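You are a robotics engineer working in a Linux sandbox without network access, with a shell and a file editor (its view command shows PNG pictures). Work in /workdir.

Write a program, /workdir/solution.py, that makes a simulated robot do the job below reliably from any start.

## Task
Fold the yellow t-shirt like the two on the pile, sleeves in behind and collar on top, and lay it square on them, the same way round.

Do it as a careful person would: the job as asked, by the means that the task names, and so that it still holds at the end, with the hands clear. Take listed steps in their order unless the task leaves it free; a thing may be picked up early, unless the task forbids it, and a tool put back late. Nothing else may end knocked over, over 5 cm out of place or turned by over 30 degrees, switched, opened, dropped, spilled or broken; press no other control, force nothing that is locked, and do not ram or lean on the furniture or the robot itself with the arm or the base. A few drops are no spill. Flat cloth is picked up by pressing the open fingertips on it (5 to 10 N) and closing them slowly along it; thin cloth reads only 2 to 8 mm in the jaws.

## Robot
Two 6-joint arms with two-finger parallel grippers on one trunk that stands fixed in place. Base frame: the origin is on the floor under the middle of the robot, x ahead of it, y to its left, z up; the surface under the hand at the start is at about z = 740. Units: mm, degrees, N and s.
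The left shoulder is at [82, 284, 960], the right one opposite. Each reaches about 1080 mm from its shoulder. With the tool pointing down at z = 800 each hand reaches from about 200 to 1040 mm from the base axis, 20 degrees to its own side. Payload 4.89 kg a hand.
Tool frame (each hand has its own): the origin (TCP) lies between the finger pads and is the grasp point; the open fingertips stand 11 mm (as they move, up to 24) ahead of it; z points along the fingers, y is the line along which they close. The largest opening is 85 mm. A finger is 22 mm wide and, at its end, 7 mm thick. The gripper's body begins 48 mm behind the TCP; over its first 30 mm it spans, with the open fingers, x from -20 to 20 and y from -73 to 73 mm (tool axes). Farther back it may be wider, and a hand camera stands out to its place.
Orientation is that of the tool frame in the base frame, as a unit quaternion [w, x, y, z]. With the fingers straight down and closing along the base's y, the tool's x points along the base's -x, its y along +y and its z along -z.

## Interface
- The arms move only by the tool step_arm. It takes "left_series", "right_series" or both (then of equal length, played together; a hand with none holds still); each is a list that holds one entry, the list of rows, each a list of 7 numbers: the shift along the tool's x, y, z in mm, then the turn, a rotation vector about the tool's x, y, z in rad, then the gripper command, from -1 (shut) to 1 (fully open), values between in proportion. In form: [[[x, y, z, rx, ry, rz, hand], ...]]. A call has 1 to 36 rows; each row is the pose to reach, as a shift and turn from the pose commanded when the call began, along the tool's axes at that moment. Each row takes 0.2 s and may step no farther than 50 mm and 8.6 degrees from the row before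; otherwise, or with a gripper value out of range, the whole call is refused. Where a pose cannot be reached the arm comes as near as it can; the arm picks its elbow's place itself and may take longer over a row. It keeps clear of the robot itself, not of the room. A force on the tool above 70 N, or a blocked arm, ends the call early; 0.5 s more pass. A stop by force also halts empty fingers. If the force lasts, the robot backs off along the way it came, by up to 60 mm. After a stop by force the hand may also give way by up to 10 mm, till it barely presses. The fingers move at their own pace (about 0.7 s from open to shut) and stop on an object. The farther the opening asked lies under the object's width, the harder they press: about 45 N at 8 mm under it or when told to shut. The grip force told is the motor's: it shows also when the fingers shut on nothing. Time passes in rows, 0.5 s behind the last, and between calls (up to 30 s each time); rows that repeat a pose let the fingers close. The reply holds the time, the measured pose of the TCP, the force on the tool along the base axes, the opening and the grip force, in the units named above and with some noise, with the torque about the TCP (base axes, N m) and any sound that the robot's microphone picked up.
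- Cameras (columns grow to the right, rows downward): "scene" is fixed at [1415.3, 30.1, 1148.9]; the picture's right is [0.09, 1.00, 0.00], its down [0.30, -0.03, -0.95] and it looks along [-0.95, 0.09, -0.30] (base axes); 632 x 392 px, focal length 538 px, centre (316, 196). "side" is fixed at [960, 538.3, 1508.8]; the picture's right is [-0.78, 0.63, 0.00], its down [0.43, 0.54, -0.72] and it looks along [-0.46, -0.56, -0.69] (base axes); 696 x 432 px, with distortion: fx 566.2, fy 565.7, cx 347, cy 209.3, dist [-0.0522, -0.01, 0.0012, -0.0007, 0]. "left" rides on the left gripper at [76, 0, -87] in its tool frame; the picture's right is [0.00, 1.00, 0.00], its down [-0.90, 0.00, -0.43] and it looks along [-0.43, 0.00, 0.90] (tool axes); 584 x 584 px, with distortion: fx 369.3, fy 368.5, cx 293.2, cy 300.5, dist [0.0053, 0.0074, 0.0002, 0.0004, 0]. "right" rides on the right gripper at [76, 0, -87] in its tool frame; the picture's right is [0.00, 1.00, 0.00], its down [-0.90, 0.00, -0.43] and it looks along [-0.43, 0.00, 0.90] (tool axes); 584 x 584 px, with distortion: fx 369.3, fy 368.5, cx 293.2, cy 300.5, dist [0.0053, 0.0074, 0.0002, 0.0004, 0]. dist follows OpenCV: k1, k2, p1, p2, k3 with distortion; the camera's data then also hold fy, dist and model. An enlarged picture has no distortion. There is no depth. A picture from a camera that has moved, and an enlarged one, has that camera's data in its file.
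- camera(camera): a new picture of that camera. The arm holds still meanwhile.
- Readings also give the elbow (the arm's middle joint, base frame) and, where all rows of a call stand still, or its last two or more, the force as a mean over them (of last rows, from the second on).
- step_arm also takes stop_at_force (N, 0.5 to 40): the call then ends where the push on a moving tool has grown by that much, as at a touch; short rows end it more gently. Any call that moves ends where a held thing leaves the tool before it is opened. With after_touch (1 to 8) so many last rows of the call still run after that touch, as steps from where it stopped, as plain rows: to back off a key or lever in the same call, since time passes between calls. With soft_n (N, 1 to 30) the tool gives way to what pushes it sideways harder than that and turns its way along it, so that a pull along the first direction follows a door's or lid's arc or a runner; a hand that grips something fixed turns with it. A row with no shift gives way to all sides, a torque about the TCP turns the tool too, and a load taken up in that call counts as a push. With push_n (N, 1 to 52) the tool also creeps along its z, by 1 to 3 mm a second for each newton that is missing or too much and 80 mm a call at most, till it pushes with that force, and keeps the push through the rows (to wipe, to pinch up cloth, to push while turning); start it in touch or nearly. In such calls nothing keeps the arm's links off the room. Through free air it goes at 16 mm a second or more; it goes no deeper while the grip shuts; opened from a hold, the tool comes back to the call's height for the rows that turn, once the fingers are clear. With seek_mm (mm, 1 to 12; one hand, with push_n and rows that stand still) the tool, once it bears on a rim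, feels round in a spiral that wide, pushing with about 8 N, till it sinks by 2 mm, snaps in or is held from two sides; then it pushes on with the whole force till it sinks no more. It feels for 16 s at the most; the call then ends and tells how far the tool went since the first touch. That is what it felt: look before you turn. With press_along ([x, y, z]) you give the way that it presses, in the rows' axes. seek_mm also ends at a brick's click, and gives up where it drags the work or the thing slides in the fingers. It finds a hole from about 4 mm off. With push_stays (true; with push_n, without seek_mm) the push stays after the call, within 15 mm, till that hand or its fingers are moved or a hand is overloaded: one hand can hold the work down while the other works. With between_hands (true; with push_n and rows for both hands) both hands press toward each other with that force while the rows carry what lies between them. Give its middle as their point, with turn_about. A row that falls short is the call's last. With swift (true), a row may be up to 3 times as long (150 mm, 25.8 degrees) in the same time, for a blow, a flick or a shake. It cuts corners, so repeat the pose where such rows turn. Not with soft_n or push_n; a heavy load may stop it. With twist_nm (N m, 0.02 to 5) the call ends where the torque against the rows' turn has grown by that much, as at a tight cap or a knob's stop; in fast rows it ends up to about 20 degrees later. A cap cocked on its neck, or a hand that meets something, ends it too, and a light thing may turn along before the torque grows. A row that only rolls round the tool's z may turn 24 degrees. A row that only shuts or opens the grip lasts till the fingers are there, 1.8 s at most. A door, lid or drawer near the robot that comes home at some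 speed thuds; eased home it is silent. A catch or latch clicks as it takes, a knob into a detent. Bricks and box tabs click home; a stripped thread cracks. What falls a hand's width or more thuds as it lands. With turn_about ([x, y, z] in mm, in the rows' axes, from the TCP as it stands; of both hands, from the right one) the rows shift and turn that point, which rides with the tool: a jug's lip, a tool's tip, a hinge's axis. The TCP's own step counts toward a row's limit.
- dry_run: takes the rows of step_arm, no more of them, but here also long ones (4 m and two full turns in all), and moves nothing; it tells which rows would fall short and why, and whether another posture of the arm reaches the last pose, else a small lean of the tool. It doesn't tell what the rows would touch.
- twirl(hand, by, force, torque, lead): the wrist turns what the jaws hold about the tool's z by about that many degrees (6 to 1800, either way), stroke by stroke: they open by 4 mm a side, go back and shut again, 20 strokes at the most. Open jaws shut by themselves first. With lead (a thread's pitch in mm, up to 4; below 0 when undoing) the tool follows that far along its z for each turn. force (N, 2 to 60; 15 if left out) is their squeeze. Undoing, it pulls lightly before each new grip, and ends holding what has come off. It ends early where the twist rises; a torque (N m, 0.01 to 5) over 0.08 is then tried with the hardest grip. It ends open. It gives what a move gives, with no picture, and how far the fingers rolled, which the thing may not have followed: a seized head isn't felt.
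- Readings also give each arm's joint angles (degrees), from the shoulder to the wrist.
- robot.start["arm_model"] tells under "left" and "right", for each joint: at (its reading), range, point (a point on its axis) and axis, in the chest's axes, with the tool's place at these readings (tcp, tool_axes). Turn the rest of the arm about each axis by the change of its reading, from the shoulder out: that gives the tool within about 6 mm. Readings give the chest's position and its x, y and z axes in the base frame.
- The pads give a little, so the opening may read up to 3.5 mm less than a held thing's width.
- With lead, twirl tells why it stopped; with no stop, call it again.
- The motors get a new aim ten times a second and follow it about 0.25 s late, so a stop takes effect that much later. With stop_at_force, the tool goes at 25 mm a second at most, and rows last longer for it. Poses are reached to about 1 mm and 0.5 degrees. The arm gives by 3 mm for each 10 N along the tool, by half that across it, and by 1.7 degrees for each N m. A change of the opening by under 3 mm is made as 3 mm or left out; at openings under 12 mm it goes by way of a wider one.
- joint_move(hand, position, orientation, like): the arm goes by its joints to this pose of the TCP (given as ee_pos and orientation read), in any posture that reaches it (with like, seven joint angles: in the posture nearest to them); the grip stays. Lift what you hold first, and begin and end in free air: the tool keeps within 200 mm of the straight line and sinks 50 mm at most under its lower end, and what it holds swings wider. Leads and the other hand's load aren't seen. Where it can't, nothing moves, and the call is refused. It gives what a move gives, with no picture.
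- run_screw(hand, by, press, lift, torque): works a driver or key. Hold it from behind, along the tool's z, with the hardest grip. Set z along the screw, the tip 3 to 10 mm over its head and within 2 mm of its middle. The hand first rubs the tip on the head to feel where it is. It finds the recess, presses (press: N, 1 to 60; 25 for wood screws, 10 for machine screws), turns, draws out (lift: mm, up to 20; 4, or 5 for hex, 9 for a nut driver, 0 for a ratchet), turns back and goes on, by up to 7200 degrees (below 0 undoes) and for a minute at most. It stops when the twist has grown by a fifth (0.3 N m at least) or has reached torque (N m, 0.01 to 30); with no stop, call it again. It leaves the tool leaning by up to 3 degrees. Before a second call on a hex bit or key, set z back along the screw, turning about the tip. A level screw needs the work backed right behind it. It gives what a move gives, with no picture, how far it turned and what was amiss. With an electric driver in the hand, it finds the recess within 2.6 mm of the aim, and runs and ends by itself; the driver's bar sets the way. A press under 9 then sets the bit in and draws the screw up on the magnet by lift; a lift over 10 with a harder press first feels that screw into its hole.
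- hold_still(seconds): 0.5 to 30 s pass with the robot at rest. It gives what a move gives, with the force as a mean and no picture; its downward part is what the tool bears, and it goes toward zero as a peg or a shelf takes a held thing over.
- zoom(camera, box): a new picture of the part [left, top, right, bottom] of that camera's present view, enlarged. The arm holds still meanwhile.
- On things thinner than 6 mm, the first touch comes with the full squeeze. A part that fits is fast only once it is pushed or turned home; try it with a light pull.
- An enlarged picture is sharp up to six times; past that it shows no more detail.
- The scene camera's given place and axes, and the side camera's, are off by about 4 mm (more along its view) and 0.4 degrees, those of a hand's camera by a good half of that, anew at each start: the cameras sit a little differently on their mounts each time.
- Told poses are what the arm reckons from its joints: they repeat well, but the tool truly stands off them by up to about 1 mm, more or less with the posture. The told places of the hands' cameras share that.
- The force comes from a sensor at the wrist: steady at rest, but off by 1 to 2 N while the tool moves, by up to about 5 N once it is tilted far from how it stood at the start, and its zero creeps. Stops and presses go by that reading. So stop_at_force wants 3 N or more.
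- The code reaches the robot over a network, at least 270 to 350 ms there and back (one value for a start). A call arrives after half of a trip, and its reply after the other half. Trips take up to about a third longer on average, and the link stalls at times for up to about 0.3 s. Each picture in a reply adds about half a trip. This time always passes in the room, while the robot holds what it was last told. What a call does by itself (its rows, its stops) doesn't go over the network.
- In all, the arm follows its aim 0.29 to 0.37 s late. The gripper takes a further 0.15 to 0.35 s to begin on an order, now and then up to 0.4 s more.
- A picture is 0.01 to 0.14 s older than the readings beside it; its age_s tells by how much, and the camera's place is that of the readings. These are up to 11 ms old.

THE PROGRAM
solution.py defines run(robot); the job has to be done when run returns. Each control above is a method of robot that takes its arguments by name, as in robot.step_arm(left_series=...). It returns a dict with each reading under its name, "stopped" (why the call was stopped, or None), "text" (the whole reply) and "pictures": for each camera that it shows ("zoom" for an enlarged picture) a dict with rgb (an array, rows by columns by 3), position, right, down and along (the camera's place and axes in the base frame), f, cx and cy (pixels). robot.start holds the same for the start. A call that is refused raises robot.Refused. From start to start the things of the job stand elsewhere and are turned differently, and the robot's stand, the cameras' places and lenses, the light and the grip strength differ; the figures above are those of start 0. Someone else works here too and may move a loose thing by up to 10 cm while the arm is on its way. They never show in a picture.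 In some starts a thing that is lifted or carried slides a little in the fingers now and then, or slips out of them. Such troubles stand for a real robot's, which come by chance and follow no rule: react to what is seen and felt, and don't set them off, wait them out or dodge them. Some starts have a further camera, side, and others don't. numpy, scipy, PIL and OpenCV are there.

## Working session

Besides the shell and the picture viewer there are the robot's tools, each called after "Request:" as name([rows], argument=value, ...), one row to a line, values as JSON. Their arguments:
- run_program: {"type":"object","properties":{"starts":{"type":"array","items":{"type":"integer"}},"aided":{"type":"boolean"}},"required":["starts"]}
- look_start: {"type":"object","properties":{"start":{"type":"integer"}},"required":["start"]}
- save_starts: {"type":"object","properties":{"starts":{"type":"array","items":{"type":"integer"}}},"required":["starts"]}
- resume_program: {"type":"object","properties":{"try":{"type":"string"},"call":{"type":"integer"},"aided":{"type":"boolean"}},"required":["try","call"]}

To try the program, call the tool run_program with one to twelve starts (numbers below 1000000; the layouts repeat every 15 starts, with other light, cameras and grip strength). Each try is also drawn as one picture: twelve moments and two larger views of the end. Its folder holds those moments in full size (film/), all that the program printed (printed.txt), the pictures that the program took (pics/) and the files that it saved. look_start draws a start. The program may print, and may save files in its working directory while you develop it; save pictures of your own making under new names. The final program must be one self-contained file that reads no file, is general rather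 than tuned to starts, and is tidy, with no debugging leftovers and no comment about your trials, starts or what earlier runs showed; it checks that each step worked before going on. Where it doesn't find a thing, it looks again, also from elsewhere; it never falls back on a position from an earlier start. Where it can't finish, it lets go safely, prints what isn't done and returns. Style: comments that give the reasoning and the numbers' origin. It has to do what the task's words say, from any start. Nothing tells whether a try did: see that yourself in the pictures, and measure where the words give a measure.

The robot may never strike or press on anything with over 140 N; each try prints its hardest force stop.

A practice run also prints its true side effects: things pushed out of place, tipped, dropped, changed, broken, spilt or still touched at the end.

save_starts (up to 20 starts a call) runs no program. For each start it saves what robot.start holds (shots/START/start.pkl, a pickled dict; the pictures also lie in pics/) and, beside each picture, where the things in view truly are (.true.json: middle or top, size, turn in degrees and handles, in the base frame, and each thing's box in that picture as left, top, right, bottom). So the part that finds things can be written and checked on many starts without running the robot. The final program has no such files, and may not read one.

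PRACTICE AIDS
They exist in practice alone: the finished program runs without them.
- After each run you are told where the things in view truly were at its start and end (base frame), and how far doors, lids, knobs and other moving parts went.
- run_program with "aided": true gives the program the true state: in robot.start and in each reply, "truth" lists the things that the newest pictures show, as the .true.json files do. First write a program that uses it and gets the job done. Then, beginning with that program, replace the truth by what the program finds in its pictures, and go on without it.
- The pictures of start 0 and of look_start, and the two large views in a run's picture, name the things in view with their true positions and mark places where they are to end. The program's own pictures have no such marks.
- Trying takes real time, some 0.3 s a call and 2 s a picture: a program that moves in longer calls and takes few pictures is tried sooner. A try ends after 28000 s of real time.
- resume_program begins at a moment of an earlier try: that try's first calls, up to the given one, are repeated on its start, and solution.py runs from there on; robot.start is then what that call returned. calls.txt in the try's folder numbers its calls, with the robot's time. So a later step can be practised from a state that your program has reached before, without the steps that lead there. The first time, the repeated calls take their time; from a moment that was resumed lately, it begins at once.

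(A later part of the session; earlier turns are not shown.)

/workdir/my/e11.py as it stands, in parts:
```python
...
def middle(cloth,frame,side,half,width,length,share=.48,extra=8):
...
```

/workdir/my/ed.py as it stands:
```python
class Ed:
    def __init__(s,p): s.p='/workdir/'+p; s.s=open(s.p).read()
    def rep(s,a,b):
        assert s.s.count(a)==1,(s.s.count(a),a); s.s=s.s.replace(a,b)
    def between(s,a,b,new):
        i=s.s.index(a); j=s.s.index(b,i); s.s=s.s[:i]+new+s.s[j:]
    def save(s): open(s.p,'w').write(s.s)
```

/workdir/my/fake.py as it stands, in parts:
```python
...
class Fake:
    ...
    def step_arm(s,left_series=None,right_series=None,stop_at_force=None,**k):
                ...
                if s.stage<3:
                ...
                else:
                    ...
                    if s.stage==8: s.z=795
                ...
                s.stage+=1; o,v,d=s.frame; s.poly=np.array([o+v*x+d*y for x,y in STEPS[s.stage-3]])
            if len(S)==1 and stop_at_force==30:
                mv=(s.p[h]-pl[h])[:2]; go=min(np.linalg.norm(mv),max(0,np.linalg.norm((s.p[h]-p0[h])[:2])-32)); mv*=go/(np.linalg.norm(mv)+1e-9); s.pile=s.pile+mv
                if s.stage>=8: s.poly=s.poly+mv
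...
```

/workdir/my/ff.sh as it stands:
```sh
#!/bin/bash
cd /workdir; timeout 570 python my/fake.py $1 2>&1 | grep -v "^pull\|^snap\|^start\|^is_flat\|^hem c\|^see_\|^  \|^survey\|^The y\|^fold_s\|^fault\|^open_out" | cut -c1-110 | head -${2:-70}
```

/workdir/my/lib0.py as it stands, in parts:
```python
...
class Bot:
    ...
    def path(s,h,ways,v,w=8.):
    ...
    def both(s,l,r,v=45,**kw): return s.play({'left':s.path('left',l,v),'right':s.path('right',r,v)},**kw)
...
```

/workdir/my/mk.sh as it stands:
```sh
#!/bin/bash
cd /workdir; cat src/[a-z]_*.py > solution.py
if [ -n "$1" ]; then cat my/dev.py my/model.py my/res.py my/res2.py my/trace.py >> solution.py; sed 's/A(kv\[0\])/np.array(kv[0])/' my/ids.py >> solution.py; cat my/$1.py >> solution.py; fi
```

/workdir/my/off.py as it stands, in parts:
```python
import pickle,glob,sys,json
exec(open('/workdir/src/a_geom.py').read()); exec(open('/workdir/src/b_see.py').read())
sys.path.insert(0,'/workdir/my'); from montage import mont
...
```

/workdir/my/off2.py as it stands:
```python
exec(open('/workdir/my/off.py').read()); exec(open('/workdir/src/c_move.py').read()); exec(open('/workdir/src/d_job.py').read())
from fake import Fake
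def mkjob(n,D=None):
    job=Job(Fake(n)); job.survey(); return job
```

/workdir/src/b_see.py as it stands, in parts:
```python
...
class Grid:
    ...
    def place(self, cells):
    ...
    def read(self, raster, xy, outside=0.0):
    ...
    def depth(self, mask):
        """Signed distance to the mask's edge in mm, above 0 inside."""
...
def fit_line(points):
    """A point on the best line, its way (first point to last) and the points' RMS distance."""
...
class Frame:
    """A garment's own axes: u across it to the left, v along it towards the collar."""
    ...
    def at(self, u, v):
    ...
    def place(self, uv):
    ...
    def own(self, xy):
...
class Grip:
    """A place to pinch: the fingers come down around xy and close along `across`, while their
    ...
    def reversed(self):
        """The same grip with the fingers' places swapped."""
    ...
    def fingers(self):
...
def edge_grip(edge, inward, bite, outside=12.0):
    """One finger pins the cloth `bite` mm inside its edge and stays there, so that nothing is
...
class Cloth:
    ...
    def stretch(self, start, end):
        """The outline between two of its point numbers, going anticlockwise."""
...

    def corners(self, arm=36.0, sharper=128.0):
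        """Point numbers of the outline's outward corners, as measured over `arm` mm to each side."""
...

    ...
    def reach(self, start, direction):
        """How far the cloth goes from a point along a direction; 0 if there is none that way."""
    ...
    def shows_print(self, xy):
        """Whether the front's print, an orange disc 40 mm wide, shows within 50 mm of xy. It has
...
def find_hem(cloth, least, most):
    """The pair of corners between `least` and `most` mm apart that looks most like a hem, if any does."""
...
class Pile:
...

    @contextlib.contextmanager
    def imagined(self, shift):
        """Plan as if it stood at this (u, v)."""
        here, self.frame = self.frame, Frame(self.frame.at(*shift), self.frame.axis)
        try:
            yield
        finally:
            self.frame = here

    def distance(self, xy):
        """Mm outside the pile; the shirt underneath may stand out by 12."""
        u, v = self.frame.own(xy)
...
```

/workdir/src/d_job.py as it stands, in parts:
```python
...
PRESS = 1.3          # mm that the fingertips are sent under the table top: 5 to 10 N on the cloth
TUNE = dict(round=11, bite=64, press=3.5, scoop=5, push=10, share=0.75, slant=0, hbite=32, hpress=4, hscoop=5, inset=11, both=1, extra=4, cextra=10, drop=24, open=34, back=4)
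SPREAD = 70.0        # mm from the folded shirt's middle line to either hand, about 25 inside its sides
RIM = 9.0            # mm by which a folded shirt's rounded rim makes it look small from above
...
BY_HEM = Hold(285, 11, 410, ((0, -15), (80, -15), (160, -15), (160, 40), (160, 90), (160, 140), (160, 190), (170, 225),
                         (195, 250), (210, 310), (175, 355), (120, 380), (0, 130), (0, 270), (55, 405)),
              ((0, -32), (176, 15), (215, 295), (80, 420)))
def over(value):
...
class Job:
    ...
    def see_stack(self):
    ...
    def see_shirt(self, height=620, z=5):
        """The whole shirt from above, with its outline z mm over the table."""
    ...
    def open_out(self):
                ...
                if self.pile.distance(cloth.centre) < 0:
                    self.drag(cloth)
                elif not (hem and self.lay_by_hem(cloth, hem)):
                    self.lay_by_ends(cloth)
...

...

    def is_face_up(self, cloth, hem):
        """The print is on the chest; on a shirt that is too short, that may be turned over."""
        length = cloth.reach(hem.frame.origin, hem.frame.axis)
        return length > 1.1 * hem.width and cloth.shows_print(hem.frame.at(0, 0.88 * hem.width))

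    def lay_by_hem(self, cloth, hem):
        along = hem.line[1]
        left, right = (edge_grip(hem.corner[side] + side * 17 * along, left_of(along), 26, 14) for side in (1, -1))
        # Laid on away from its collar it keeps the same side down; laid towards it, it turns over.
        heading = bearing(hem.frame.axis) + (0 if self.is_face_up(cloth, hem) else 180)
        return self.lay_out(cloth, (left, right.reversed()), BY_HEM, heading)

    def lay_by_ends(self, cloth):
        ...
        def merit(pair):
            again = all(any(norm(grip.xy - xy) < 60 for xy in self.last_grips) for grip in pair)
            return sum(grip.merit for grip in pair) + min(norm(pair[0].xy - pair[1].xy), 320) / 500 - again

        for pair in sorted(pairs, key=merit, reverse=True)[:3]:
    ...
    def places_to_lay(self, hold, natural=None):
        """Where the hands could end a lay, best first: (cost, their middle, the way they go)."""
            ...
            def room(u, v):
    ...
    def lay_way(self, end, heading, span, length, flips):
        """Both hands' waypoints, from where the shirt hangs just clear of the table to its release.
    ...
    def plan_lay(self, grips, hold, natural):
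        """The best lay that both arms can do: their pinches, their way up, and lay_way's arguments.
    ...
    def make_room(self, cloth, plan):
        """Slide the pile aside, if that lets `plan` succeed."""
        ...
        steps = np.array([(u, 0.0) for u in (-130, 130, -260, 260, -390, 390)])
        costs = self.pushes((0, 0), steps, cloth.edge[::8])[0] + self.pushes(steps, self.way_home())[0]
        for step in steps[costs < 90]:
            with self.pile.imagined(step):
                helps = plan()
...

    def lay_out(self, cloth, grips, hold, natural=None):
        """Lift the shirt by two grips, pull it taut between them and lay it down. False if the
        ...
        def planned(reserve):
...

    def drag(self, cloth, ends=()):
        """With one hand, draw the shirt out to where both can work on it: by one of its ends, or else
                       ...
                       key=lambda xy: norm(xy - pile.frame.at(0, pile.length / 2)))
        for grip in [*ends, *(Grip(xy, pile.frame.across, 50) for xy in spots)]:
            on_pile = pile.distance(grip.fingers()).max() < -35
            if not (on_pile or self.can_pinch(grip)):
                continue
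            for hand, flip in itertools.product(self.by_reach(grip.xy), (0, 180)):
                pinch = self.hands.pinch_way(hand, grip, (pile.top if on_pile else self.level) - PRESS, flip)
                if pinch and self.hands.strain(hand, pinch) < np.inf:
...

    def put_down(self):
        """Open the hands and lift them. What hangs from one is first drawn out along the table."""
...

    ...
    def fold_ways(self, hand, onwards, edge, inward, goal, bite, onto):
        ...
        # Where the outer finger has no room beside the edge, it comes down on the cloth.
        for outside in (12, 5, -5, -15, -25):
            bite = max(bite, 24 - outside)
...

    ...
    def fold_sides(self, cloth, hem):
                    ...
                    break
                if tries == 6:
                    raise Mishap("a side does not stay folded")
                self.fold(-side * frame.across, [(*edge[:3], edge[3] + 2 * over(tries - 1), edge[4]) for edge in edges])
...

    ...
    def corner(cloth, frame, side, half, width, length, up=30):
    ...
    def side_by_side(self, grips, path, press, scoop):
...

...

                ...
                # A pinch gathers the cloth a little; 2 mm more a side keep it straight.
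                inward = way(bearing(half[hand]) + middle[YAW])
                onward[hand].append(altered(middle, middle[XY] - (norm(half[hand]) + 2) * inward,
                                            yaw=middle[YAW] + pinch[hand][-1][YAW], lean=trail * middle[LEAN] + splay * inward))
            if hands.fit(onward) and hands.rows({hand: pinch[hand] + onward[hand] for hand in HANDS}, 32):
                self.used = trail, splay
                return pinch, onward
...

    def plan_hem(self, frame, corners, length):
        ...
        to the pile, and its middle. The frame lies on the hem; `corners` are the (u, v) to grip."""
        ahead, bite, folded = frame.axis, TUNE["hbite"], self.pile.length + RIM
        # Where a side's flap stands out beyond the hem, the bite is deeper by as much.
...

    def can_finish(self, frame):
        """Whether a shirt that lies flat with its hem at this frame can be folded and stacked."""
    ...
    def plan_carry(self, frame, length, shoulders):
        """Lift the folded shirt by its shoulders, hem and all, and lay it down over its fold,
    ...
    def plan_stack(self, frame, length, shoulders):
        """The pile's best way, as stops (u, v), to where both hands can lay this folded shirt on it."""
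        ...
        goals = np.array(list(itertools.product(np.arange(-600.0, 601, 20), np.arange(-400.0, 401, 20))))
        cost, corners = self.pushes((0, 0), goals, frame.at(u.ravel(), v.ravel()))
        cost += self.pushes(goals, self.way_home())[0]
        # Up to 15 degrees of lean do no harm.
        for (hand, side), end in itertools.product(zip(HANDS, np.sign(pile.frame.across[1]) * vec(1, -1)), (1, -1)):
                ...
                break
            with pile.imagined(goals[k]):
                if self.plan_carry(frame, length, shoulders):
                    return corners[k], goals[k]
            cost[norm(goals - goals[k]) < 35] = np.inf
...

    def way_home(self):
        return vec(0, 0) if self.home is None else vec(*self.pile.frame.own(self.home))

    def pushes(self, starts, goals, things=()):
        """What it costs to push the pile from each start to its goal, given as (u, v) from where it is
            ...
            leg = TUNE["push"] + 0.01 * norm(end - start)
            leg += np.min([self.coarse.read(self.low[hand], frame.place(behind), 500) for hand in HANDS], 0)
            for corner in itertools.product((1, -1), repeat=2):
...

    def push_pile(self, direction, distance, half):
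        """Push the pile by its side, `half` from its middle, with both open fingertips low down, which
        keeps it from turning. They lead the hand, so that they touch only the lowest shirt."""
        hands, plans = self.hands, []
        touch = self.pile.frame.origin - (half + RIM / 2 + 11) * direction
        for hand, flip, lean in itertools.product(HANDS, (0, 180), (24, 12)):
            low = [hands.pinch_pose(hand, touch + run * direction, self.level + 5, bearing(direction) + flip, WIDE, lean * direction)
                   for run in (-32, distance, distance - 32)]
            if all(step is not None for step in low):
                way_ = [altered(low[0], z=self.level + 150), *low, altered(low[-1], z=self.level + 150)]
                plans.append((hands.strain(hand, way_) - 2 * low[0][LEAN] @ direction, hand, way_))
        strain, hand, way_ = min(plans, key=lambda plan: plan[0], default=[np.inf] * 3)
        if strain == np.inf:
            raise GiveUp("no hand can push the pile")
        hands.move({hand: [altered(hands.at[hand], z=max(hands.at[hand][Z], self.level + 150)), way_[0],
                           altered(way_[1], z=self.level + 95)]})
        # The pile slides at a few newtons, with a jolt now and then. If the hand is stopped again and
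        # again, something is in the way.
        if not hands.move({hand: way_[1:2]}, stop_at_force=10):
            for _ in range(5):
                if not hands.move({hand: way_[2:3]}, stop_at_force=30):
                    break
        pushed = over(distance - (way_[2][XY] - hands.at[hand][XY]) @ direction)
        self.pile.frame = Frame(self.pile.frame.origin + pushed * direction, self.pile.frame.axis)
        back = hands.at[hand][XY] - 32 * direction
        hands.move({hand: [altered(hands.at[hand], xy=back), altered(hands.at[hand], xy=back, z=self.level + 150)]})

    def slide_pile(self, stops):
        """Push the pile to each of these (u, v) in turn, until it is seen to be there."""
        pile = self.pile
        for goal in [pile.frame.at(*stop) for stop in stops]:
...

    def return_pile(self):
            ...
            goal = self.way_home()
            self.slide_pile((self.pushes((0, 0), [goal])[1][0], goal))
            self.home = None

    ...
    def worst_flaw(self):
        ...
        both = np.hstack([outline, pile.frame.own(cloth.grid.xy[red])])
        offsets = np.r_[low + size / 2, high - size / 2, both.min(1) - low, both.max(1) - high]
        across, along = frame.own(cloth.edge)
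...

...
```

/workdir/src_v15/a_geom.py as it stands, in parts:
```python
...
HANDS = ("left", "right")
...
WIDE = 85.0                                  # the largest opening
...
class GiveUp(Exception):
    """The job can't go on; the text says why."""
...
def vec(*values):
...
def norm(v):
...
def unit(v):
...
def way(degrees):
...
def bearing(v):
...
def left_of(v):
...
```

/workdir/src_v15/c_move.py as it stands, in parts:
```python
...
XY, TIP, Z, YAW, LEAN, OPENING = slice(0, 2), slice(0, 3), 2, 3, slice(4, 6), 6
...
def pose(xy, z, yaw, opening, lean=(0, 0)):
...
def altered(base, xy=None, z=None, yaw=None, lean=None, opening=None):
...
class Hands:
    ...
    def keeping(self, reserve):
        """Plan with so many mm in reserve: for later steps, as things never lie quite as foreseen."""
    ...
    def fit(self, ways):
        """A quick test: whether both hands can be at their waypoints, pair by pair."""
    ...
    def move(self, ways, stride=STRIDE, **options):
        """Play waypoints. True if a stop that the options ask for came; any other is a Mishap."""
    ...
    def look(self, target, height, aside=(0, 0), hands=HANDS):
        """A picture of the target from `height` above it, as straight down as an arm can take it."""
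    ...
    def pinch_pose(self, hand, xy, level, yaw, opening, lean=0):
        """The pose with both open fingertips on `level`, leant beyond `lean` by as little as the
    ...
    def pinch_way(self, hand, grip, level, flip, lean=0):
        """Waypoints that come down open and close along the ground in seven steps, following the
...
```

View /workdir/my/v.png

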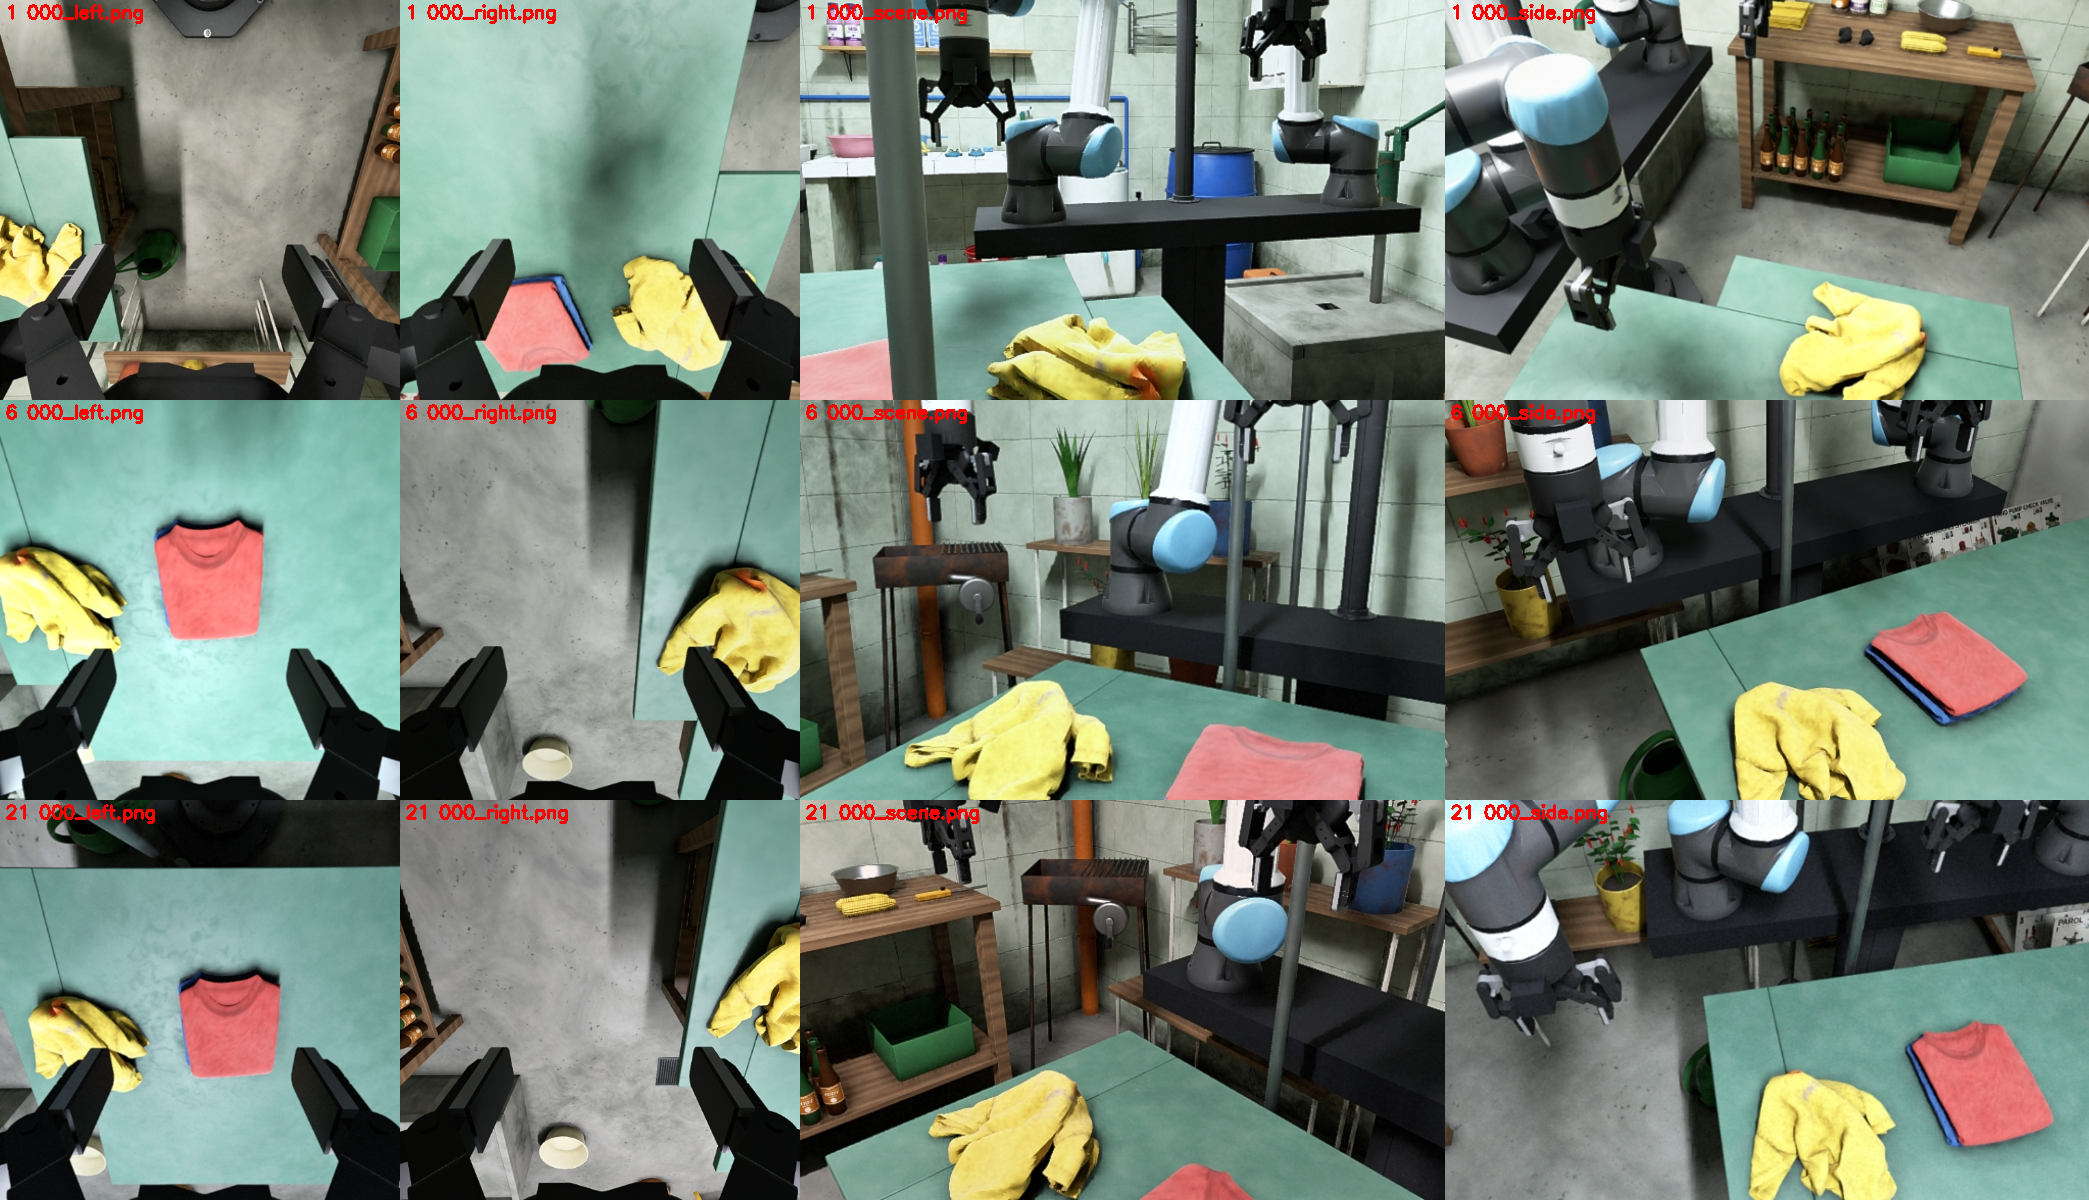

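```bash
cd /workdir; cat > /tmp/e.py <<'E'
import sys; sys.path.insert(0,'/workdir/my')
from ed import Ed
e=Ed('src/d_job.py')
e.between('    def push_pile(','    def slide_pile','''    def push_pile(self, direction, distance, half):
        """Push the pile by its side, `half` from its middle, with both open fingertips, which keeps it
        from turning. They lead the hand, so that they touch only the lowest shirt, and keep under
        the middle of its rounded rim, or they would ride up on it."""
        hands, plans = self.hands, []
        touch = self.pile.frame.origin - (half + RIM / 2 + 11) * direction
        for hand, flip, lean in itertools.product(HANDS, (0, 180), (TUNE['plean'], 8)):
            low = [hands.pinch_pose(hand, touch + run * direction, self.level + TUNE['plow'], bearing(direction) + flip, WIDE, lean * direction)
                   for run in (-32, distance, distance - 32)]
            if all(step is not None for step in low):
                way_ = [altered(low[0], z=self.level + 150), *low, altered(low[-1], z=self.level + 150)]
                # A lean to the side lifts one of the fingers.
                askew = sum(abs(step[LEAN] @ direction - TUNE['plean']) + 3 * abs(step[LEAN] @ left_of(direction)) for step in low[:2])
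                plans.append((hands.strain(hand, way_) + askew, hand, way_))
        strain, hand, way_ = min(plans, key=lambda plan: plan[0], default=[np.inf] * 3)
        if strain == np.inf:
            raise GiveUp("no hand can push the pile")
        log('push', hand, way_[1], way_[2])
        hands.move({hand: [altered(hands.at[hand], z=max(hands.at[hand][Z], self.level + 150)), way_[0],
                           altered(way_[1], z=self.level + 95)]})
        hands.move({hand: [altered(way_[1], z=way_[1][Z] + 6)]}, stop_at_force=10)
        # The pile slides at a few newtons. After a stop, the next push starts from a new look.
        if hands.at[hand][Z] < way_[1][Z] + 14:
            hands.move({hand: way_[1:3]}, stop_at_force=25)
        pushed = over(distance - (way_[2][XY] - hands.at[hand][XY]) @ direction)
        self.pile.frame = Frame(self.pile.frame.origin + pushed * direction, self.pile.frame.axis)
        back = altered(hands.at[hand], xy=hands.at[hand][XY] - 32 * direction, z=hands.at[hand][Z] + 4)
        hands.move({hand: [back, altered(back, z=self.level + 150)]})

''')
e.rep("if tries == 6:\n                    raise GiveUp(\"the pile does","if tries == 8:\n                    raise GiveUp(\"the pile does")
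e.rep("TUNE = dict(round=11,","TUNE = dict(plean=16, plow=1.5, longer=11, round=17,")
e.rep('''                inward = way(bearing(half[hand]) + middle[YAW])
                onward[hand].append(altered(middle, middle[XY] - (norm(half[hand]) + 2) * inward,
''','''                inward = way(bearing(half[hand]) + middle[YAW])
                # From more upright fingers the edge falls shorter, by about half a mm a degree.
                further = -0.5 * (1 - trail) * middle[LEAN]
                onward[hand].append(altered(middle, middle[XY] + further - (norm(half[hand]) + 2) * inward,
''')
e.rep('''frame.axis, TUNE["hbite"], self.pile.length + RIM''','''frame.axis, TUNE["hbite"], self.pile.length + RIM + TUNE['longer']''')
e.rep('''        offsets = np.r_[low + size / 2, high - size / 2, both.min(1) - low, both.max(1) - high]''',
'''        # The shirt stands higher than the pile's rounded rim, and so hides 6 mm of it.
        offsets = np.r_[low + size / 2, high - size / 2, low - both.min(1) + 6, both.max(1) - high + 6]''')
e.rep('''            return sum(grip.merit for grip in pair) + min(norm(pair[0].xy - pair[1].xy), 320) / 500 - again
''','''            # A long straight edge between two ends is most likely the hem.
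            chord = norm(pair[0].xy - pair[1].xy)
            straight = 1.2 < chord / self.pile.width < 1.9 and cloth.joins(pair[0].xy, pair[1].xy)
            return sum(grip.merit for grip in pair) + min(chord, 320) / 500 + 0.5 * straight - again
''')
e.between('    def drag(self','        for grip in [*ends','''    def drag(self, cloth, ends):
        """With one hand, draw the shirt out to where both can work on it: by one of these grips, or
        else by any part."""
        pile = self.pile
        spots = sorted(cloth.grid.xy[::10, ::10][cloth.depth[::10, ::10] > 16], key=lambda xy: -norm(xy - cloth.centre))
''')
e.rep('''            on_pile = pile.distance(grip.fingers()).max() < -35
''','''            on_pile = pile.distance(grip.fingers()).min() < -20
''')
e.rep('''(pile.top if on_pile else self.level) - PRESS, flip)''','''pile.top if on_pile else self.level - PRESS, flip)''')
e.rep('''                    self.drag(cloth)
''','''                    self.take_off_pile()
''')
e.rep('''    def put_down(self):''','''    def take_off_pile(self):
        """A pinch across the very tip of the collar takes no other layer, so the folds fall open."""
        cloth, frame = self.see_stack(), self.pile.frame
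        u, v = frame.own(cloth.edge)
        tips = [cloth.edge[np.argmax(v - 0.3 * abs(u - side * 45))] for side in (1, -1)]
        self.drag(cloth, [Grip(tip - 12 * frame.axis, frame.across, 44) for tip in tips if self.lays % 3])

    def put_down(self):''')
e.save()
e=Ed('src/b_see.py')
e.rep('''    def corners(self''','''    def joins(self, first, second):
        """Whether the outline keeps within 40 mm of the straight line between two places on the cloth."""
        start, end = (norm(self.edge - xy).argmin() for xy in (first, second))
        part = min(self.stretch(start, end), self.stretch(end, start), key=len)
        aside = (part - first) @ left_of(unit(second - first))
        return abs(aside).max() < 40 and fit_line(part)[2] < 5

    def corners(self''')
e.save()
E
python /tmp/e.py; cat > my/d22.py <<'E'
exec(open('/workdir/my/off2.py').read()); import time
def log(*a): pass
job=mkjob(1); H=job.hands; print(job.pile.frame.origin,bearing(job.pile.frame.axis)); H.at['left']=pose((470,100),1200,0,85); H.at['right']=pose((470,-600),1200,0,85)
job.pile.frame=Frame(job.pile.frame.at(-400,0),job.pile.frame.axis)
for hold in (BY_HEM,):
  for heading in (*range(-20,51,10),170,180,190,200,210):
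    ok=[]
    for x in (range(640,901,20) if heading<90 else range(260,460,20)):
      for y in range(-700,-300,20):
        for flips in itertools.product((0,180),repeat=2):
            w=job.lay_way(vec(x,y),heading,300,hold.hang,flips)
            if H.fit(w):
                F=Frame((x,y),-way(heading)); m=min(job.room.read(job.table,F.at(s*u,v)) for u,v in hold.cloth for s in(1,-1)); ok.append((round(float(m)),x,y,flips))
    print(heading,len(ok),sorted(ok)[::-1][:4],flush=True)
E
timeout 550 python my/d22.py
```

```text
[ 778.00714111 -673.03729248] 16.020118713378906
-20 376 [(-98, 760, -460, (180, 180)), (-98, 760, -460, (180, 0)), (-98, 760, -460, (0, 180)), (-98, 760, -460, (0, 0))]
-10 440 [(-68, 680, -560, (180, 180)), (-68, 680, -560, (180, 0)), (-68, 680, -560, (0, 180)), (-68, 680, -560, (0, 0))]
0 446 [(-17, 700, -560, (180, 180)), (-17, 700, -560, (180, 0)), (-17, 700, -560, (0, 180)), (-17, 700, -560, (0, 0))]
10 388 [(20, 760, -540, (180, 180)), (20, 760, -540, (180, 0)), (0, 780, -520, (180, 180)), (0, 780, -520, (180, 0))]
20 270 [(15, 820, -480, (0, 180)), (15, 820, -480, (0, 0)), (15, 800, -480, (0, 180)), (15, 800, -480, (0, 0))]
30 130 [(21, 860, -420, (180, 180)), (21, 860, -420, (180, 0)), (21, 860, -420, (0, 180)), (21, 860, -420, (0, 0))]
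40 20 [(-50, 840, -320, (180, 180)), (-50, 840, -320, (180, 0)), (-50, 840, -320, (0, 180)), (-50, 840, -320, (0, 0))]
50 0 []
170 48 [(-134, 420, -320, (180, 180)), (-134, 420, -320, (180, 0)), (-134, 420, -320, (0, 180)), (-134, 420, -320, (0, 0))]
180 40 [(-115, 440, -380, (180, 180)), (-115, 440, -380, (180, 0)), (-115, 440, -380, (0, 180)), (-115, 440, -380, (0, 0))]
190 12 [(-158, 440, -340, (180, 180)), (-158, 440, -340, (180, 0)), (-158, 440, -340, (0, 180)), (-158, 440, -340, (0, 0))]
200 6 [(-221, 440, -320, (180, 180)), (-221, 440, -320, (180, 0)), (-221, 420, -320, (180, 180)), (-221, 420, -320, (180, 0))]
210 0 []
```

```bash
cd /workdir; cat > my/d22.py <<'E'
exec(open('/workdir/my/off2.py').read()); import time
def log(*a): pass
job=mkjob(1); H=job.hands; H.at['left']=pose((470,100),1200,0,85); H.at['right']=pose((470,-600),1200,0,85)
job.home=job.pile.frame.origin
job.pile.frame=Frame(job.pile.frame.at(-260,0),job.pile.frame.axis)
for c,e,h in job.places_to_lay(BY_HEM,20)[:12]: print(round(c),e,h,end='; ')
print()
ps=Job.plan_stack
for heading in (10,15,20,25,30,35):
    out=[]
    for x in range(700,861,40):
      for y in range(-540,-370,20):
        F=Frame(vec(x,y),-way(heading)); m=min(job.room.read(job.table,F.at(s*u,v)) for u,v in BY_HEM.cloth for s in(1,-1))
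        if m<-45: continue
        if not any(H.fit(job.lay_way(vec(x,y),heading,300,410,f)) for f in itertools.product((0,180),repeat=2)): continue
        Job.plan_stack=lambda *a:1
        F=Frame(vec(x,y)+18*way(heading),-way(heading))
        if job.can_finish(F):
            Job.plan_stack=ps; out.append((x,y,round(float(m)),job.hused,job.can_finish(F)))
    print(heading,out,flush=True)
E
time timeout 550 python my/d22.py
```

```text
32 [ 760. -400.] 40; 33 [ 740. -370.] 45; 35 [ 770. -380.] 45; 35 [ 770. -410.] 35; 36 [ 780. -380.] 40; 37 [ 740. -380.] 40; 37 [ 730. -410.] 40; 38 [ 750. -350.] 50; 38 [ 710. -380.] 45; 39 [ 740. -410.] 35; 40 [ 800. -400.] 40; 40 [ 800. -410.] 35; 
10 []
15 [(740, -480, -11, ((0.2, 7), 50), False), (740, -460, -31, ((0.2, 0), 50), False)]
20 [(740, -440, -25, ((0.2, 0), 50), False), (780, -440, -25, ((0.2, 0), 15), False)]
25 [(740, -400, -39, ((0.2, 0), 50), False), (780, -440, 1, ((0.2, 0), 15), False), (780, -420, -19, ((0.2, 0), 15), False), (780, -400, -39, ((0.2, 0), 15), False), (820, -400, -27, ((0.2, 0), 15), False)]
30 [(780, -400, -11, ((0.2, 0), 15), False), (780, -380, -31, ((0.2, 0), 15), False), (820, -400, -11, ((0.2, 0), 15), False), (820, -380, -27, ((0.2, 0), 15), False), (860, -380, -14, ((1, 7), 15), False)]
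35 []
real	0m46.689s
user	0m46.377s
sys	0m0.130s
```

```bash
cd /workdir; cat > my/d22.py <<'E'
exec(open('/workdir/my/off2.py').read()); import time
def log(*a): pass
job=mkjob(1); H=job.hands; H.at['left']=pose((470,100),1200,0,85); H.at['right']=pose((470,-600),1200,0,85)
job.home=job.pile.frame.origin
job.pile.frame=Frame(job.pile.frame.at(-260,0),job.pile.frame.axis); pile=job.pile
for x,y,heading,drawn in ((780,-400,30,15),(820,-400,30,15),(820,-400,25,15),(860,-380,30,15)):
    hem=Frame(vec(x,y)+18*way(heading),-way(heading)); L=238; F=Frame(hem.at(0,430-L/2-drawn),hem.axis)
    u,v=np.meshgrid(np.linspace(-.5,.5,5)*189,np.linspace(-.5,.5,5)*L); out=[]
    for gx in range(620,861,40):
      for gy in range(-440,-290,30):
        g=vec(*pile.frame.own(vec(gx,gy))); c=job.pushes((0,0),[g],F.at(u.ravel(),v.ravel()))[0][0]; c2=job.pushes([g],job.way_home())[0][0]
        with pile.imagined(g):
            gap_=pile.distance(F.at(u.ravel(),v.ravel())).min()
            if gap_>-10 and job.plan_carry(F,L,L/2-18): out.append((gx,gy,round(gap_),round(c),round(c2),job.used))
    print(x,y,heading,np.round(F.origin),out,flush=True)
E
time timeout 550 python my/d22.py
```

```text
780 -400 30 [ 539. -539.] [(740, -380, -5, 849, 23, (1, 0)), (740, -350, 3, 791, 24, (1, 0)), (740, -320, 23, 752, 36, (1, 0)), (780, -380, 22, 533, 24, (0.6, 0)), (780, -350, 39, 541, 24, (1, 0)), (780, -320, 51, 569, 37, (1, 0)), (820, -320, 88, 598, 33, (1, 0))]
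820 -400 30 [ 579. -539.] [(780, -380, -5, 849, 24, (0.6, 0)), (780, -350, 3, 791, 24, (1, 0)), (780, -320, 23, 753, 37, (1, 0)), (820, -320, 51, 600, 33, (1, 0))]
820 -400 25 [ 568. -517.] [(780, -380, -5, 759, 24, (0.6, 0)), (780, -350, 6, 701, 24, (1, 0)), (780, -320, 15, 663, 37, (1, 0)), (820, -320, 53, 598, 33, (1, 0))]
860 -380 30 [ 619. -519.] [(820, -320, 6, 830, 33, (1, 0))]
real	0m14.418s
user	0m14.353s
sys	0m0.110s
```

```bash
cd /workdir; cat > /tmp/e.py <<'E'
import sys; sys.path.insert(0,'/workdir/my')
from ed import Ed
e=Ed('src/d_job.py')
e.between('        plan = planned(20)\n','        hands, (pinch, up','''        for reserve in (20, 10, 0):
            plan = planned(reserve)
            if not plan and natural is not None and self.make_room(cloth, functools.partial(planned, reserve)):
                plan = planned(reserve) or planned(0)
            if plan:
                break
        else:
            return False
''')
e.save()
E
python /tmp/e.py; my/mk.sh e16; time my/ff.sh 1 60
```

```text
== start 1 sim 307 cpu 192.2
plan_lay 20 [778.0, -673.0] ([640.0, -580.0], -10, (0, 0))
plan_lay 20 [778.0, -673.0] None
plan_lay 10 [778.2, -673.1] None
plan_lay 0 [778.0, -673.0] None
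plan_lay 20 [778.3, -673.2] ([640.0, -580.0], -10, (0, 0))
plan_lay 20 [778.3, -673.2] None
plan_lay 10 [778.3, -673.2] None
plan_lay 0 [778.3, -673.2] None
plan_lay 20 [778.3, -673.2] None
plan_lay 10 [778.3, -673.2] None
plan_lay 0 [778.3, -673.2] None
plan_lay 20 [778.3, -673.2] None
plan_lay 10 [778.3, -673.2] None
plan_lay 0 [778.3, -673.2] None
drag
plan_lay 20 [778.0, -673.0] None
plan_lay 10 [778.2, -673.2] None
plan_lay 0 [778.0, -673.1] None
plan_lay 20 [778.2, -673.1] None
plan_lay 10 [778.2, -673.1] None
plan_lay 0 [778.2, -673.1] None
plan_lay 20 [778.2, -673.1] None
plan_lay 10 [778.2, -673.1] None
plan_lay 0 [778.2, -673.1] None
plan_lay 20 [778.2, -673.1] None
plan_lay 10 [778.2, -673.1] None
plan_lay 0 [778.2, -673.1] None
drag
plan_lay 20 [778.0, -672.9] None
plan_lay 10 [778.0, -672.9] None
plan_lay 0 [778.0, -672.9] None
plan_lay 20 [778.0, -672.9] None
plan_lay 10 [778.0, -672.9] None
plan_lay 0 [778.0, -672.9] None
plan_lay 20 [778.0, -672.9] None
plan_lay 10 [778.0, -672.9] None
plan_lay 0 [778.0, -672.9] None
drag
plan_lay 20 [778.3, -673.3] None
plan_lay 10 [778.3, -673.3] None
plan_lay 0 [778.3, -673.3] None
plan_lay 20 [778.3, -673.3] None
plan_lay 10 [778.3, -673.3] None
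plan_lay 0 [778.3, -673.3] None
plan_lay 20 [778.3, -673.3] None
plan_lay 10 [778.3, -673.3] None
plan_lay 0 [778.3, -673.3] None
drag
plan_lay 20 [778.1, -673.1] None
plan_lay 10 [778.1, -673.1] None
plan_lay 0 [778.1, -673.1] None
plan_lay 20 [778.1, -673.1] None
plan_lay 10 [778.1, -673.1] None
plan_lay 0 [778.1, -673.1] None
plan_lay 20 [778.1, -673.1] None
plan_lay 10 [778.1, -673.1] None
plan_lay 0 [778.1, -673.1] None
drag
plan_lay 20 [778.2, -673.0] None
real	3m12.648s
user	3m10.152s
sys	0m0.272s
```

```bash
cd /workdir; cat > my/d22.py <<'E'
exec(open('/workdir/my/off2.py').read()); import time
def log(*a): pass
job=mkjob(1); H=job.hands; pile=job.pile
cloth=job.see_shirt(); job.lay_by_ends(cloth); cloth=job.see_shirt(); hem=find_hem(cloth,240,350); print(hem.corner,job.is_face_up(cloth,hem))
steps = np.array([(u, 0.0) for u in (-130, 130, -260, 260, -390, 390)])
print(job.pushes((0, 0), steps, cloth.edge[::8])[0], job.pushes(steps, job.way_home())[0])
along=hem.line[1]; left, right = (edge_grip(hem.corner[side] + side * 17 * along, left_of(along), 26, 14) for side in (1, -1)); grips=(left,right.reversed())
print([(h,i,f,H.pinch_way(h,g,739,f) is not None) for h in HANDS for i,g in enumerate(grips) for f in(0,180)])
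cf=Job.can_finish
def c(s,F): r=cf(s,F); print('  can_finish',np.round(F.origin),round(bearing(-F.axis)),r); return r
Job.can_finish=c
for nat in (bearing(hem.frame.axis),):
  with pile.imagined((-130,0)):
    print([(round(c),*e,h) for c,e,h in job.places_to_lay(BY_HEM,nat)[:6]])
    t=time.time(); p=job.plan_lay(grips,BY_HEM,nat); print(nat,p and p[2:],time.time()-t)
E
time timeout 550 python my/d22.py 2>&1 | sed 's/np.float64//g'
```

```text
{1: array([ 398.10360904, -381.75888254]), -1: array([ 352.87545737, -685.22181979])} False
[ 245.34176905  600.46882887  246.64176905  947.91982451  287.86341146
 1216.67993449] [ 23.02969548  11.3        512.6         12.6        513.9
  13.9       ]
[('left', 0, 0, True), ('left', 0, 180, True), ('left', 1, 0, False), ('left', 1, 180, False), ('right', 0, 0, True), ('right', 0, 180, True), ('right', 1, 0, True), ('right', 1, 180, True)]
[(38, (750.0), (-410.0), 35), (39, (720.0), (-400.0), 40), (42, (730.0), (-430.0), 35), (45, (710.0), (-410.0), 35), (45, (740.0), (-440.0), 30), (46, (770.0), (-420.0), 30)]
  can_finish [ 796. -422.] 25 True
-8.627302838928783 (array([ 780., -430.]), 25, (0, 0)) 3.190861225128174
real	0m7.518s
user	0m7.436s
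sys	0m0.143s
```

```bash
cd /workdir; cat > /tmp/e.py <<'E'
import sys; sys.path.insert(0,'/workdir/my')
from ed import Ed
e=Ed('src/d_job.py')
e.rep('''        costs = self.pushes((0, 0), steps, cloth.edge[::8])[0] + self.pushes(steps, self.way_home())[0]
''','''        # The shirt is about to be lifted, so the pile and the fingers may brush it.
        with self.hands.keeping(-35):
            costs = self.pushes((0, 0), steps, cloth.edge[::8])[0] + self.pushes(steps, self.way_home())[0]
''')
e.rep('''            self.slide_pile((self.pushes((0, 0), [goal])[1][0], goal))''','''            self.slide_pile((self.pushes((0, 0), [goal])[1][0], goal))''')
e.save()
e=Ed('my/fake.py'); e.rep("stop_at_force==30","stop_at_force==25"); e.rep("go=min(np.linalg.norm(mv),max(0,","go=(i>0)*min(np.linalg.norm(mv),max(0,"); e.save()
E
python /tmp/e.py; my/mk.sh e16; time my/ff.sh 1 40 | sed 's/np.float64//g'
```

```text
== start 1 sim 307 cpu 205.6
plan_lay 20 [778.0, -673.0] ([640.0, -580.0], -10, (0, 0))
plan_lay 20 [778.0, -673.0] None
plan_lay 20 [814.0, -798.1] None
plan_lay 10 [778.2, -673.1] None
plan_lay 10 [813.8, -798.0] None
plan_lay 0 [778.0, -673.0] None
plan_lay 0 [814.1, -798.1] None
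plan_lay 20 [778.3, -673.2] ([640.0, -580.0], -10, (0, 0))
plan_lay 20 [778.3, -673.2] None
plan_lay 10 [778.3, -673.2] None
plan_lay 0 [778.3, -673.2] None
plan_lay 20 [778.3, -673.2] None
plan_lay 10 [778.3, -673.2] None
plan_lay 0 [778.3, -673.2] None
plan_lay 20 [778.3, -673.2] None
plan_lay 10 [778.3, -673.2] None
plan_lay 0 [778.3, -673.2] None
drag
plan_lay 20 [778.0, -673.0] None
plan_lay 20 [814.1, -798.1] None
plan_lay 10 [778.2, -673.2] None
plan_lay 10 [813.9, -798.0] None
plan_lay 0 [778.0, -673.1] None
plan_lay 0 [813.9, -798.1] None
plan_lay 20 [778.2, -673.1] None
plan_lay 10 [778.2, -673.1] None
plan_lay 0 [778.2, -673.1] None
plan_lay 20 [778.2, -673.1] None
plan_lay 10 [778.2, -673.1] None
plan_lay 0 [778.2, -673.1] None
plan_lay 20 [778.2, -673.1] None
plan_lay 10 [778.2, -673.1] None
plan_lay 0 [778.2, -673.1] None
drag
plan_lay 20 [778.0, -672.9] None
plan_lay 10 [778.0, -672.9] None
plan_lay 0 [778.0, -672.9] None
plan_lay 20 [778.0, -672.9] None
plan_lay 10 [778.0, -672.9] None
real	3m26.134s
user	3m23.308s
sys	0m0.318s
```

```bash
cd /workdir; cat > /tmp/e.py <<'E'
import sys; sys.path.insert(0,'/workdir/my')
from ed import Ed
e=Ed('src/d_job.py')
e.between('    def is_face_up(','    def lay_by_hem','''    def is_face_up(self, cloth, hem):
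        """The print is on the chest. None if the shirt is too short, as its top is then turned over."""
        if cloth.reach(hem.frame.origin, hem.frame.axis) < 1.1 * hem.width:
            return None
        return cloth.shows_print(hem.frame.at(0, 0.88 * hem.width))

''')
e.rep('''        heading = bearing(hem.frame.axis) + (0 if self.is_face_up(cloth, hem) else 180)
        return self.lay_out(cloth, (left, right.reversed()), BY_HEM, heading)
''','''        spins = {True: (0,), False: (180,), None: (180, 0)}[self.is_face_up(cloth, hem)]
        return any(self.lay_out(cloth, (left, right.reversed()), BY_HEM, bearing(hem.frame.axis) + spin) for spin in spins)
''')
e.rep('''        here, self.frame''' if False else '''    def way_home(self):
        return vec(0, 0) if self.home is None else vec(*self.pile.frame.own(self.home))''','''    def way_home(self):
        return vec(0, 0) if self.home is None else vec(*self.pile.frame.own(self.home))''')
e.save()
E
python /tmp/e.py; my/mk.sh e16; time my/ff.sh 1 40 | sed 's/np.float64//g'
```

```text
Not neat yet: an edge is out of reach
== start 1 sim 451 cpu 92.3
plan_lay 20 [778.0, -673.0] ([640.0, -580.0], -10, (0, 0))
plan_lay 20 [778.0, -673.0] None
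plan_lay 20 [814.0, -798.1] None
plan_lay 10 [778.2, -673.1] None
plan_lay 10 [813.8, -798.0] None
plan_lay 0 [778.0, -673.0] None
plan_lay 0 [814.1, -798.1] None
plan_lay 20 [778.3, -673.2] None
plan_lay 20 [813.9, -798.0] None
plan_lay 10 [778.0, -673.0] None
plan_lay 10 [814.1, -798.1] ([770.0, -440.0], 20, (0, 0))
push right [740.0, -540.0, 731.8, -74.0, 4.4, -15.4, 85.0] [784.6, -695.3, 731.4, -74.0, 3.9, -13.5, 85.0]
push_pile [0.3, -1.0] 130.0
plan_lay 10 [814.0, -798.3] ([770.0, -440.0], 20, (0, 0))
fold ['right'] [(0.0)]
fold ['right'] [(0.0)]
MISHAP an edge is out of reach
plan_lay 20 [814.0, -798.3] None
plan_lay 10 [814.0, -798.3] None
plan_lay 0 [814.0, -798.3] None
plan_lay 20 [814.0, -798.3] None
plan_lay 10 [814.0, -798.3] None
plan_lay 0 [814.0, -798.3] None
plan_lay 20 [814.0, -798.3] None
plan_lay 10 [814.0, -798.3] None
plan_lay 0 [814.0, -798.3] None
drag
plan_lay 20 [814.1, -798.3] ([750.0, -440.0], 20, (0, 0))
plan_lay 20 [814.1, -798.3] None
plan_lay 10 [814.1, -798.3] None
plan_lay 0 [814.1, -798.3] None
plan_lay 20 [814.1, -798.3] None
plan_lay 10 [814.1, -798.3] None
plan_lay 0 [814.1, -798.3] None
plan_lay 20 [814.1, -798.3] None
plan_lay 10 [814.1, -798.3] None
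plan_lay 0 [814.1, -798.3] None
drag
real	1m32.832s
user	1m32.376s
sys	0m0.305s
```

```bash
cd /workdir; sed -i 's/for outside in (12, 5, -5, -15, -25):/for outside in (12, 5, -5, -15, -25, -35, -45):/' src/d_job.py; my/mk.sh e16; time my/ff.sh 1 40 | sed 's/np.float64//g' | grep -v None
```

```text
Not done: the yellow t-shirt is not neatly on the pile; no hand can push the pile
Things could not all be put back; no hand can push the pile
== start 1 sim 231 cpu 33.2
plan_lay 20 [778.0, -673.0] ([640.0, -580.0], -10, (0, 0))
plan_lay 10 [814.1, -798.1] ([770.0, -440.0], 20, (0, 0))
push right [740.0, -540.0, 731.8, -74.0, 4.4, -15.4, 85.0] [784.6, -695.3, 731.4, -74.0, 3.9, -13.5, 85.0]
push_pile [0.3, -1.0] 130.0
plan_lay 10 [814.0, -798.3] ([770.0, -440.0], 20, (0, 0))
fold ['right'] [(0.0)]
fold ['right'] [(0.0)]
fold ['right'] [(0.0)]
fold ['right'] [(0.0)]
fold_hem [579.1, -507.2] -159.4 180.5 222.3 ((0.2, 0), 15)
push right [661.9, -842.1, 731.8, 16.0, 15.4, 4.4, 85.0] [807.5, -800.3, 731.4, 16.0, 13.5, 3.9, 85.0]
push_pile [1.0, 0.3] 120.0
GIVEUP no hand can push the pile
GIVEUP no hand can push the pile
real	0m33.775s
user	0m33.692s
sys	0m0.229s
```

```bash
cd /workdir; cat > /tmp/e.py <<'E'
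import sys; sys.path.insert(0,'/workdir/my')
from ed import Ed
e=Ed('src/b_see.py')
e.between('    @contextlib.contextmanager\n    def imagined','    def distance','')
e.save()
e=Ed('src/d_job.py')
e.rep('with self.pile.imagined(step):','with self.pile_imagined_at(step):')
e.rep('with pile.imagined(goals[k]):','with self.pile_imagined_at(goals[k]):')
e.rep('''    def way_home(self):''','''    @contextlib.contextmanager
    def pile_imagined_at(self, shift):
        """Plan as if the pile had been pushed to this (u, v)."""
        here, home = self.pile.frame, self.home
        self.pile.frame, self.home = Frame(here.at(*shift), here.axis), here.origin if home is None else home
        try:
            yield
        finally:
            self.pile.frame, self.home = here, home

    def way_home(self):''')
e.rep('''        cost, corners = self.pushes((0, 0), goals, frame.at(u.ravel(), v.ravel()))
        cost += self.pushes(goals, self.way_home())[0]
''','''        # It goes there directly, or by way of its own place if it has been moved before.
        shirt, vias = frame.at(u.ravel(), v.ravel()), np.array([(0, 0), self.way_home()])
        costs, corners = zip(*(self.pushes(via, goals, shirt) for via in vias))
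        costs = costs + self.pushes((0, 0), vias, shirt)[0][:, None]
        cost = costs.min(0) + self.pushes(goals, self.way_home())[0]
''')
e.rep('''                    return corners[k], goals[k]''','''                    route = costs[:, k].argmin()
                    return vias[route], corners[route][k], goals[k]''')
e.rep('''            leg += np.min([self.coarse.read(self.low[hand], frame.place(behind), 500) for hand in HANDS], 0)''',
'''            # Fingers that stand side by side can't lean to the side, so any lean counts double.
            leg += 2 * np.min([self.coarse.read(self.low[hand], frame.place(behind), 500) for hand in HANDS], 0)''')
e.save()
E
python /tmp/e.py; my/mk.sh e16; time my/ff.sh 1 40 | sed 's/np.float64//g' | grep -v None
```

```text
Not done: the yellow t-shirt is not neatly on the pile; no hand can push the pile
Things could not all be put back; no hand can push the pile
== start 1 sim 231 cpu 32.3
plan_lay 20 [778.0, -673.0] ([640.0, -580.0], -10, (0, 0))
plan_lay 10 [814.1, -798.1] ([770.0, -440.0], 20, (0, 0))
push right [740.0, -540.0, 731.8, -74.0, 4.4, -15.4, 85.0] [784.6, -695.3, 731.4, -74.0, 3.9, -13.5, 85.0]
push_pile [0.3, -1.0] 130.0
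plan_lay 10 [814.0, -798.3] ([770.0, -440.0], 20, (0, 0))
fold ['right'] [(0.0)]
fold ['right'] [(0.0)]
fold ['right'] [(0.0)]
fold ['right'] [(0.0)]
fold_hem [579.1, -507.2] -159.4 180.5 222.3 ((0.2, 0), 15)
push right [661.9, -842.1, 731.8, 16.0, 15.4, 4.4, 85.0] [807.5, -800.3, 731.4, 16.0, 13.5, 3.9, 85.0]
push_pile [1.0, 0.3] 120.0
GIVEUP no hand can push the pile
GIVEUP no hand can push the pile
real	0m32.864s
user	0m32.819s
sys	0m0.236s
```

```bash
cd /workdir; cat > my/d22.py <<'E'
exec(open('/workdir/my/off2.py').read()); import time
def log(*a): pass
job=mkjob(1); H=job.hands; H.at['left']=pose((470,100),1200,0,85); H.at['right']=pose((470,-600),1200,0,85)
job.home=job.pile.frame.origin
job.pile.frame=Frame(job.pile.frame.at(-130,0),job.pile.frame.axis); pile=job.pile
F=Frame((579,-507),way(-159.4)); L=222
for r in (12,0):
  with H.keeping(r):
    st=job.plan_stack(F,L,93); print(r,st)
    if st is None: continue
    u,v=np.meshgrid(np.linspace(-.5,.5,5)*189,np.linspace(-.5,.5,5)*L); th=F.at(u.ravel(),v.ravel()); vias=np.array([(0,0),job.way_home()])
    print(job.pushes((0,0),vias,th)[0],[job.pushes(v,[st[-1]],th) for v in vias])
print([job.coarse.read(job.low['right'],vec(*p),500) for p in((968,-900),(932,-775))])
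E
time timeout 550 python my/d22.py 2>&1 | sed 's/np.float64//g'
```

```text
12 None
0 (array([0., 0.]), array([  0., 120.]), array([440., 120.]))
[ 0.         40.58021983] [(array([113.00181813]), array([[  0., 120.]])), (array([71.99660689]), array([[129.99999974, 120.        ]]))]
[array(32.4), array(9.6)]
real	0m1.508s
user	0m1.564s
sys	0m0.119s
```

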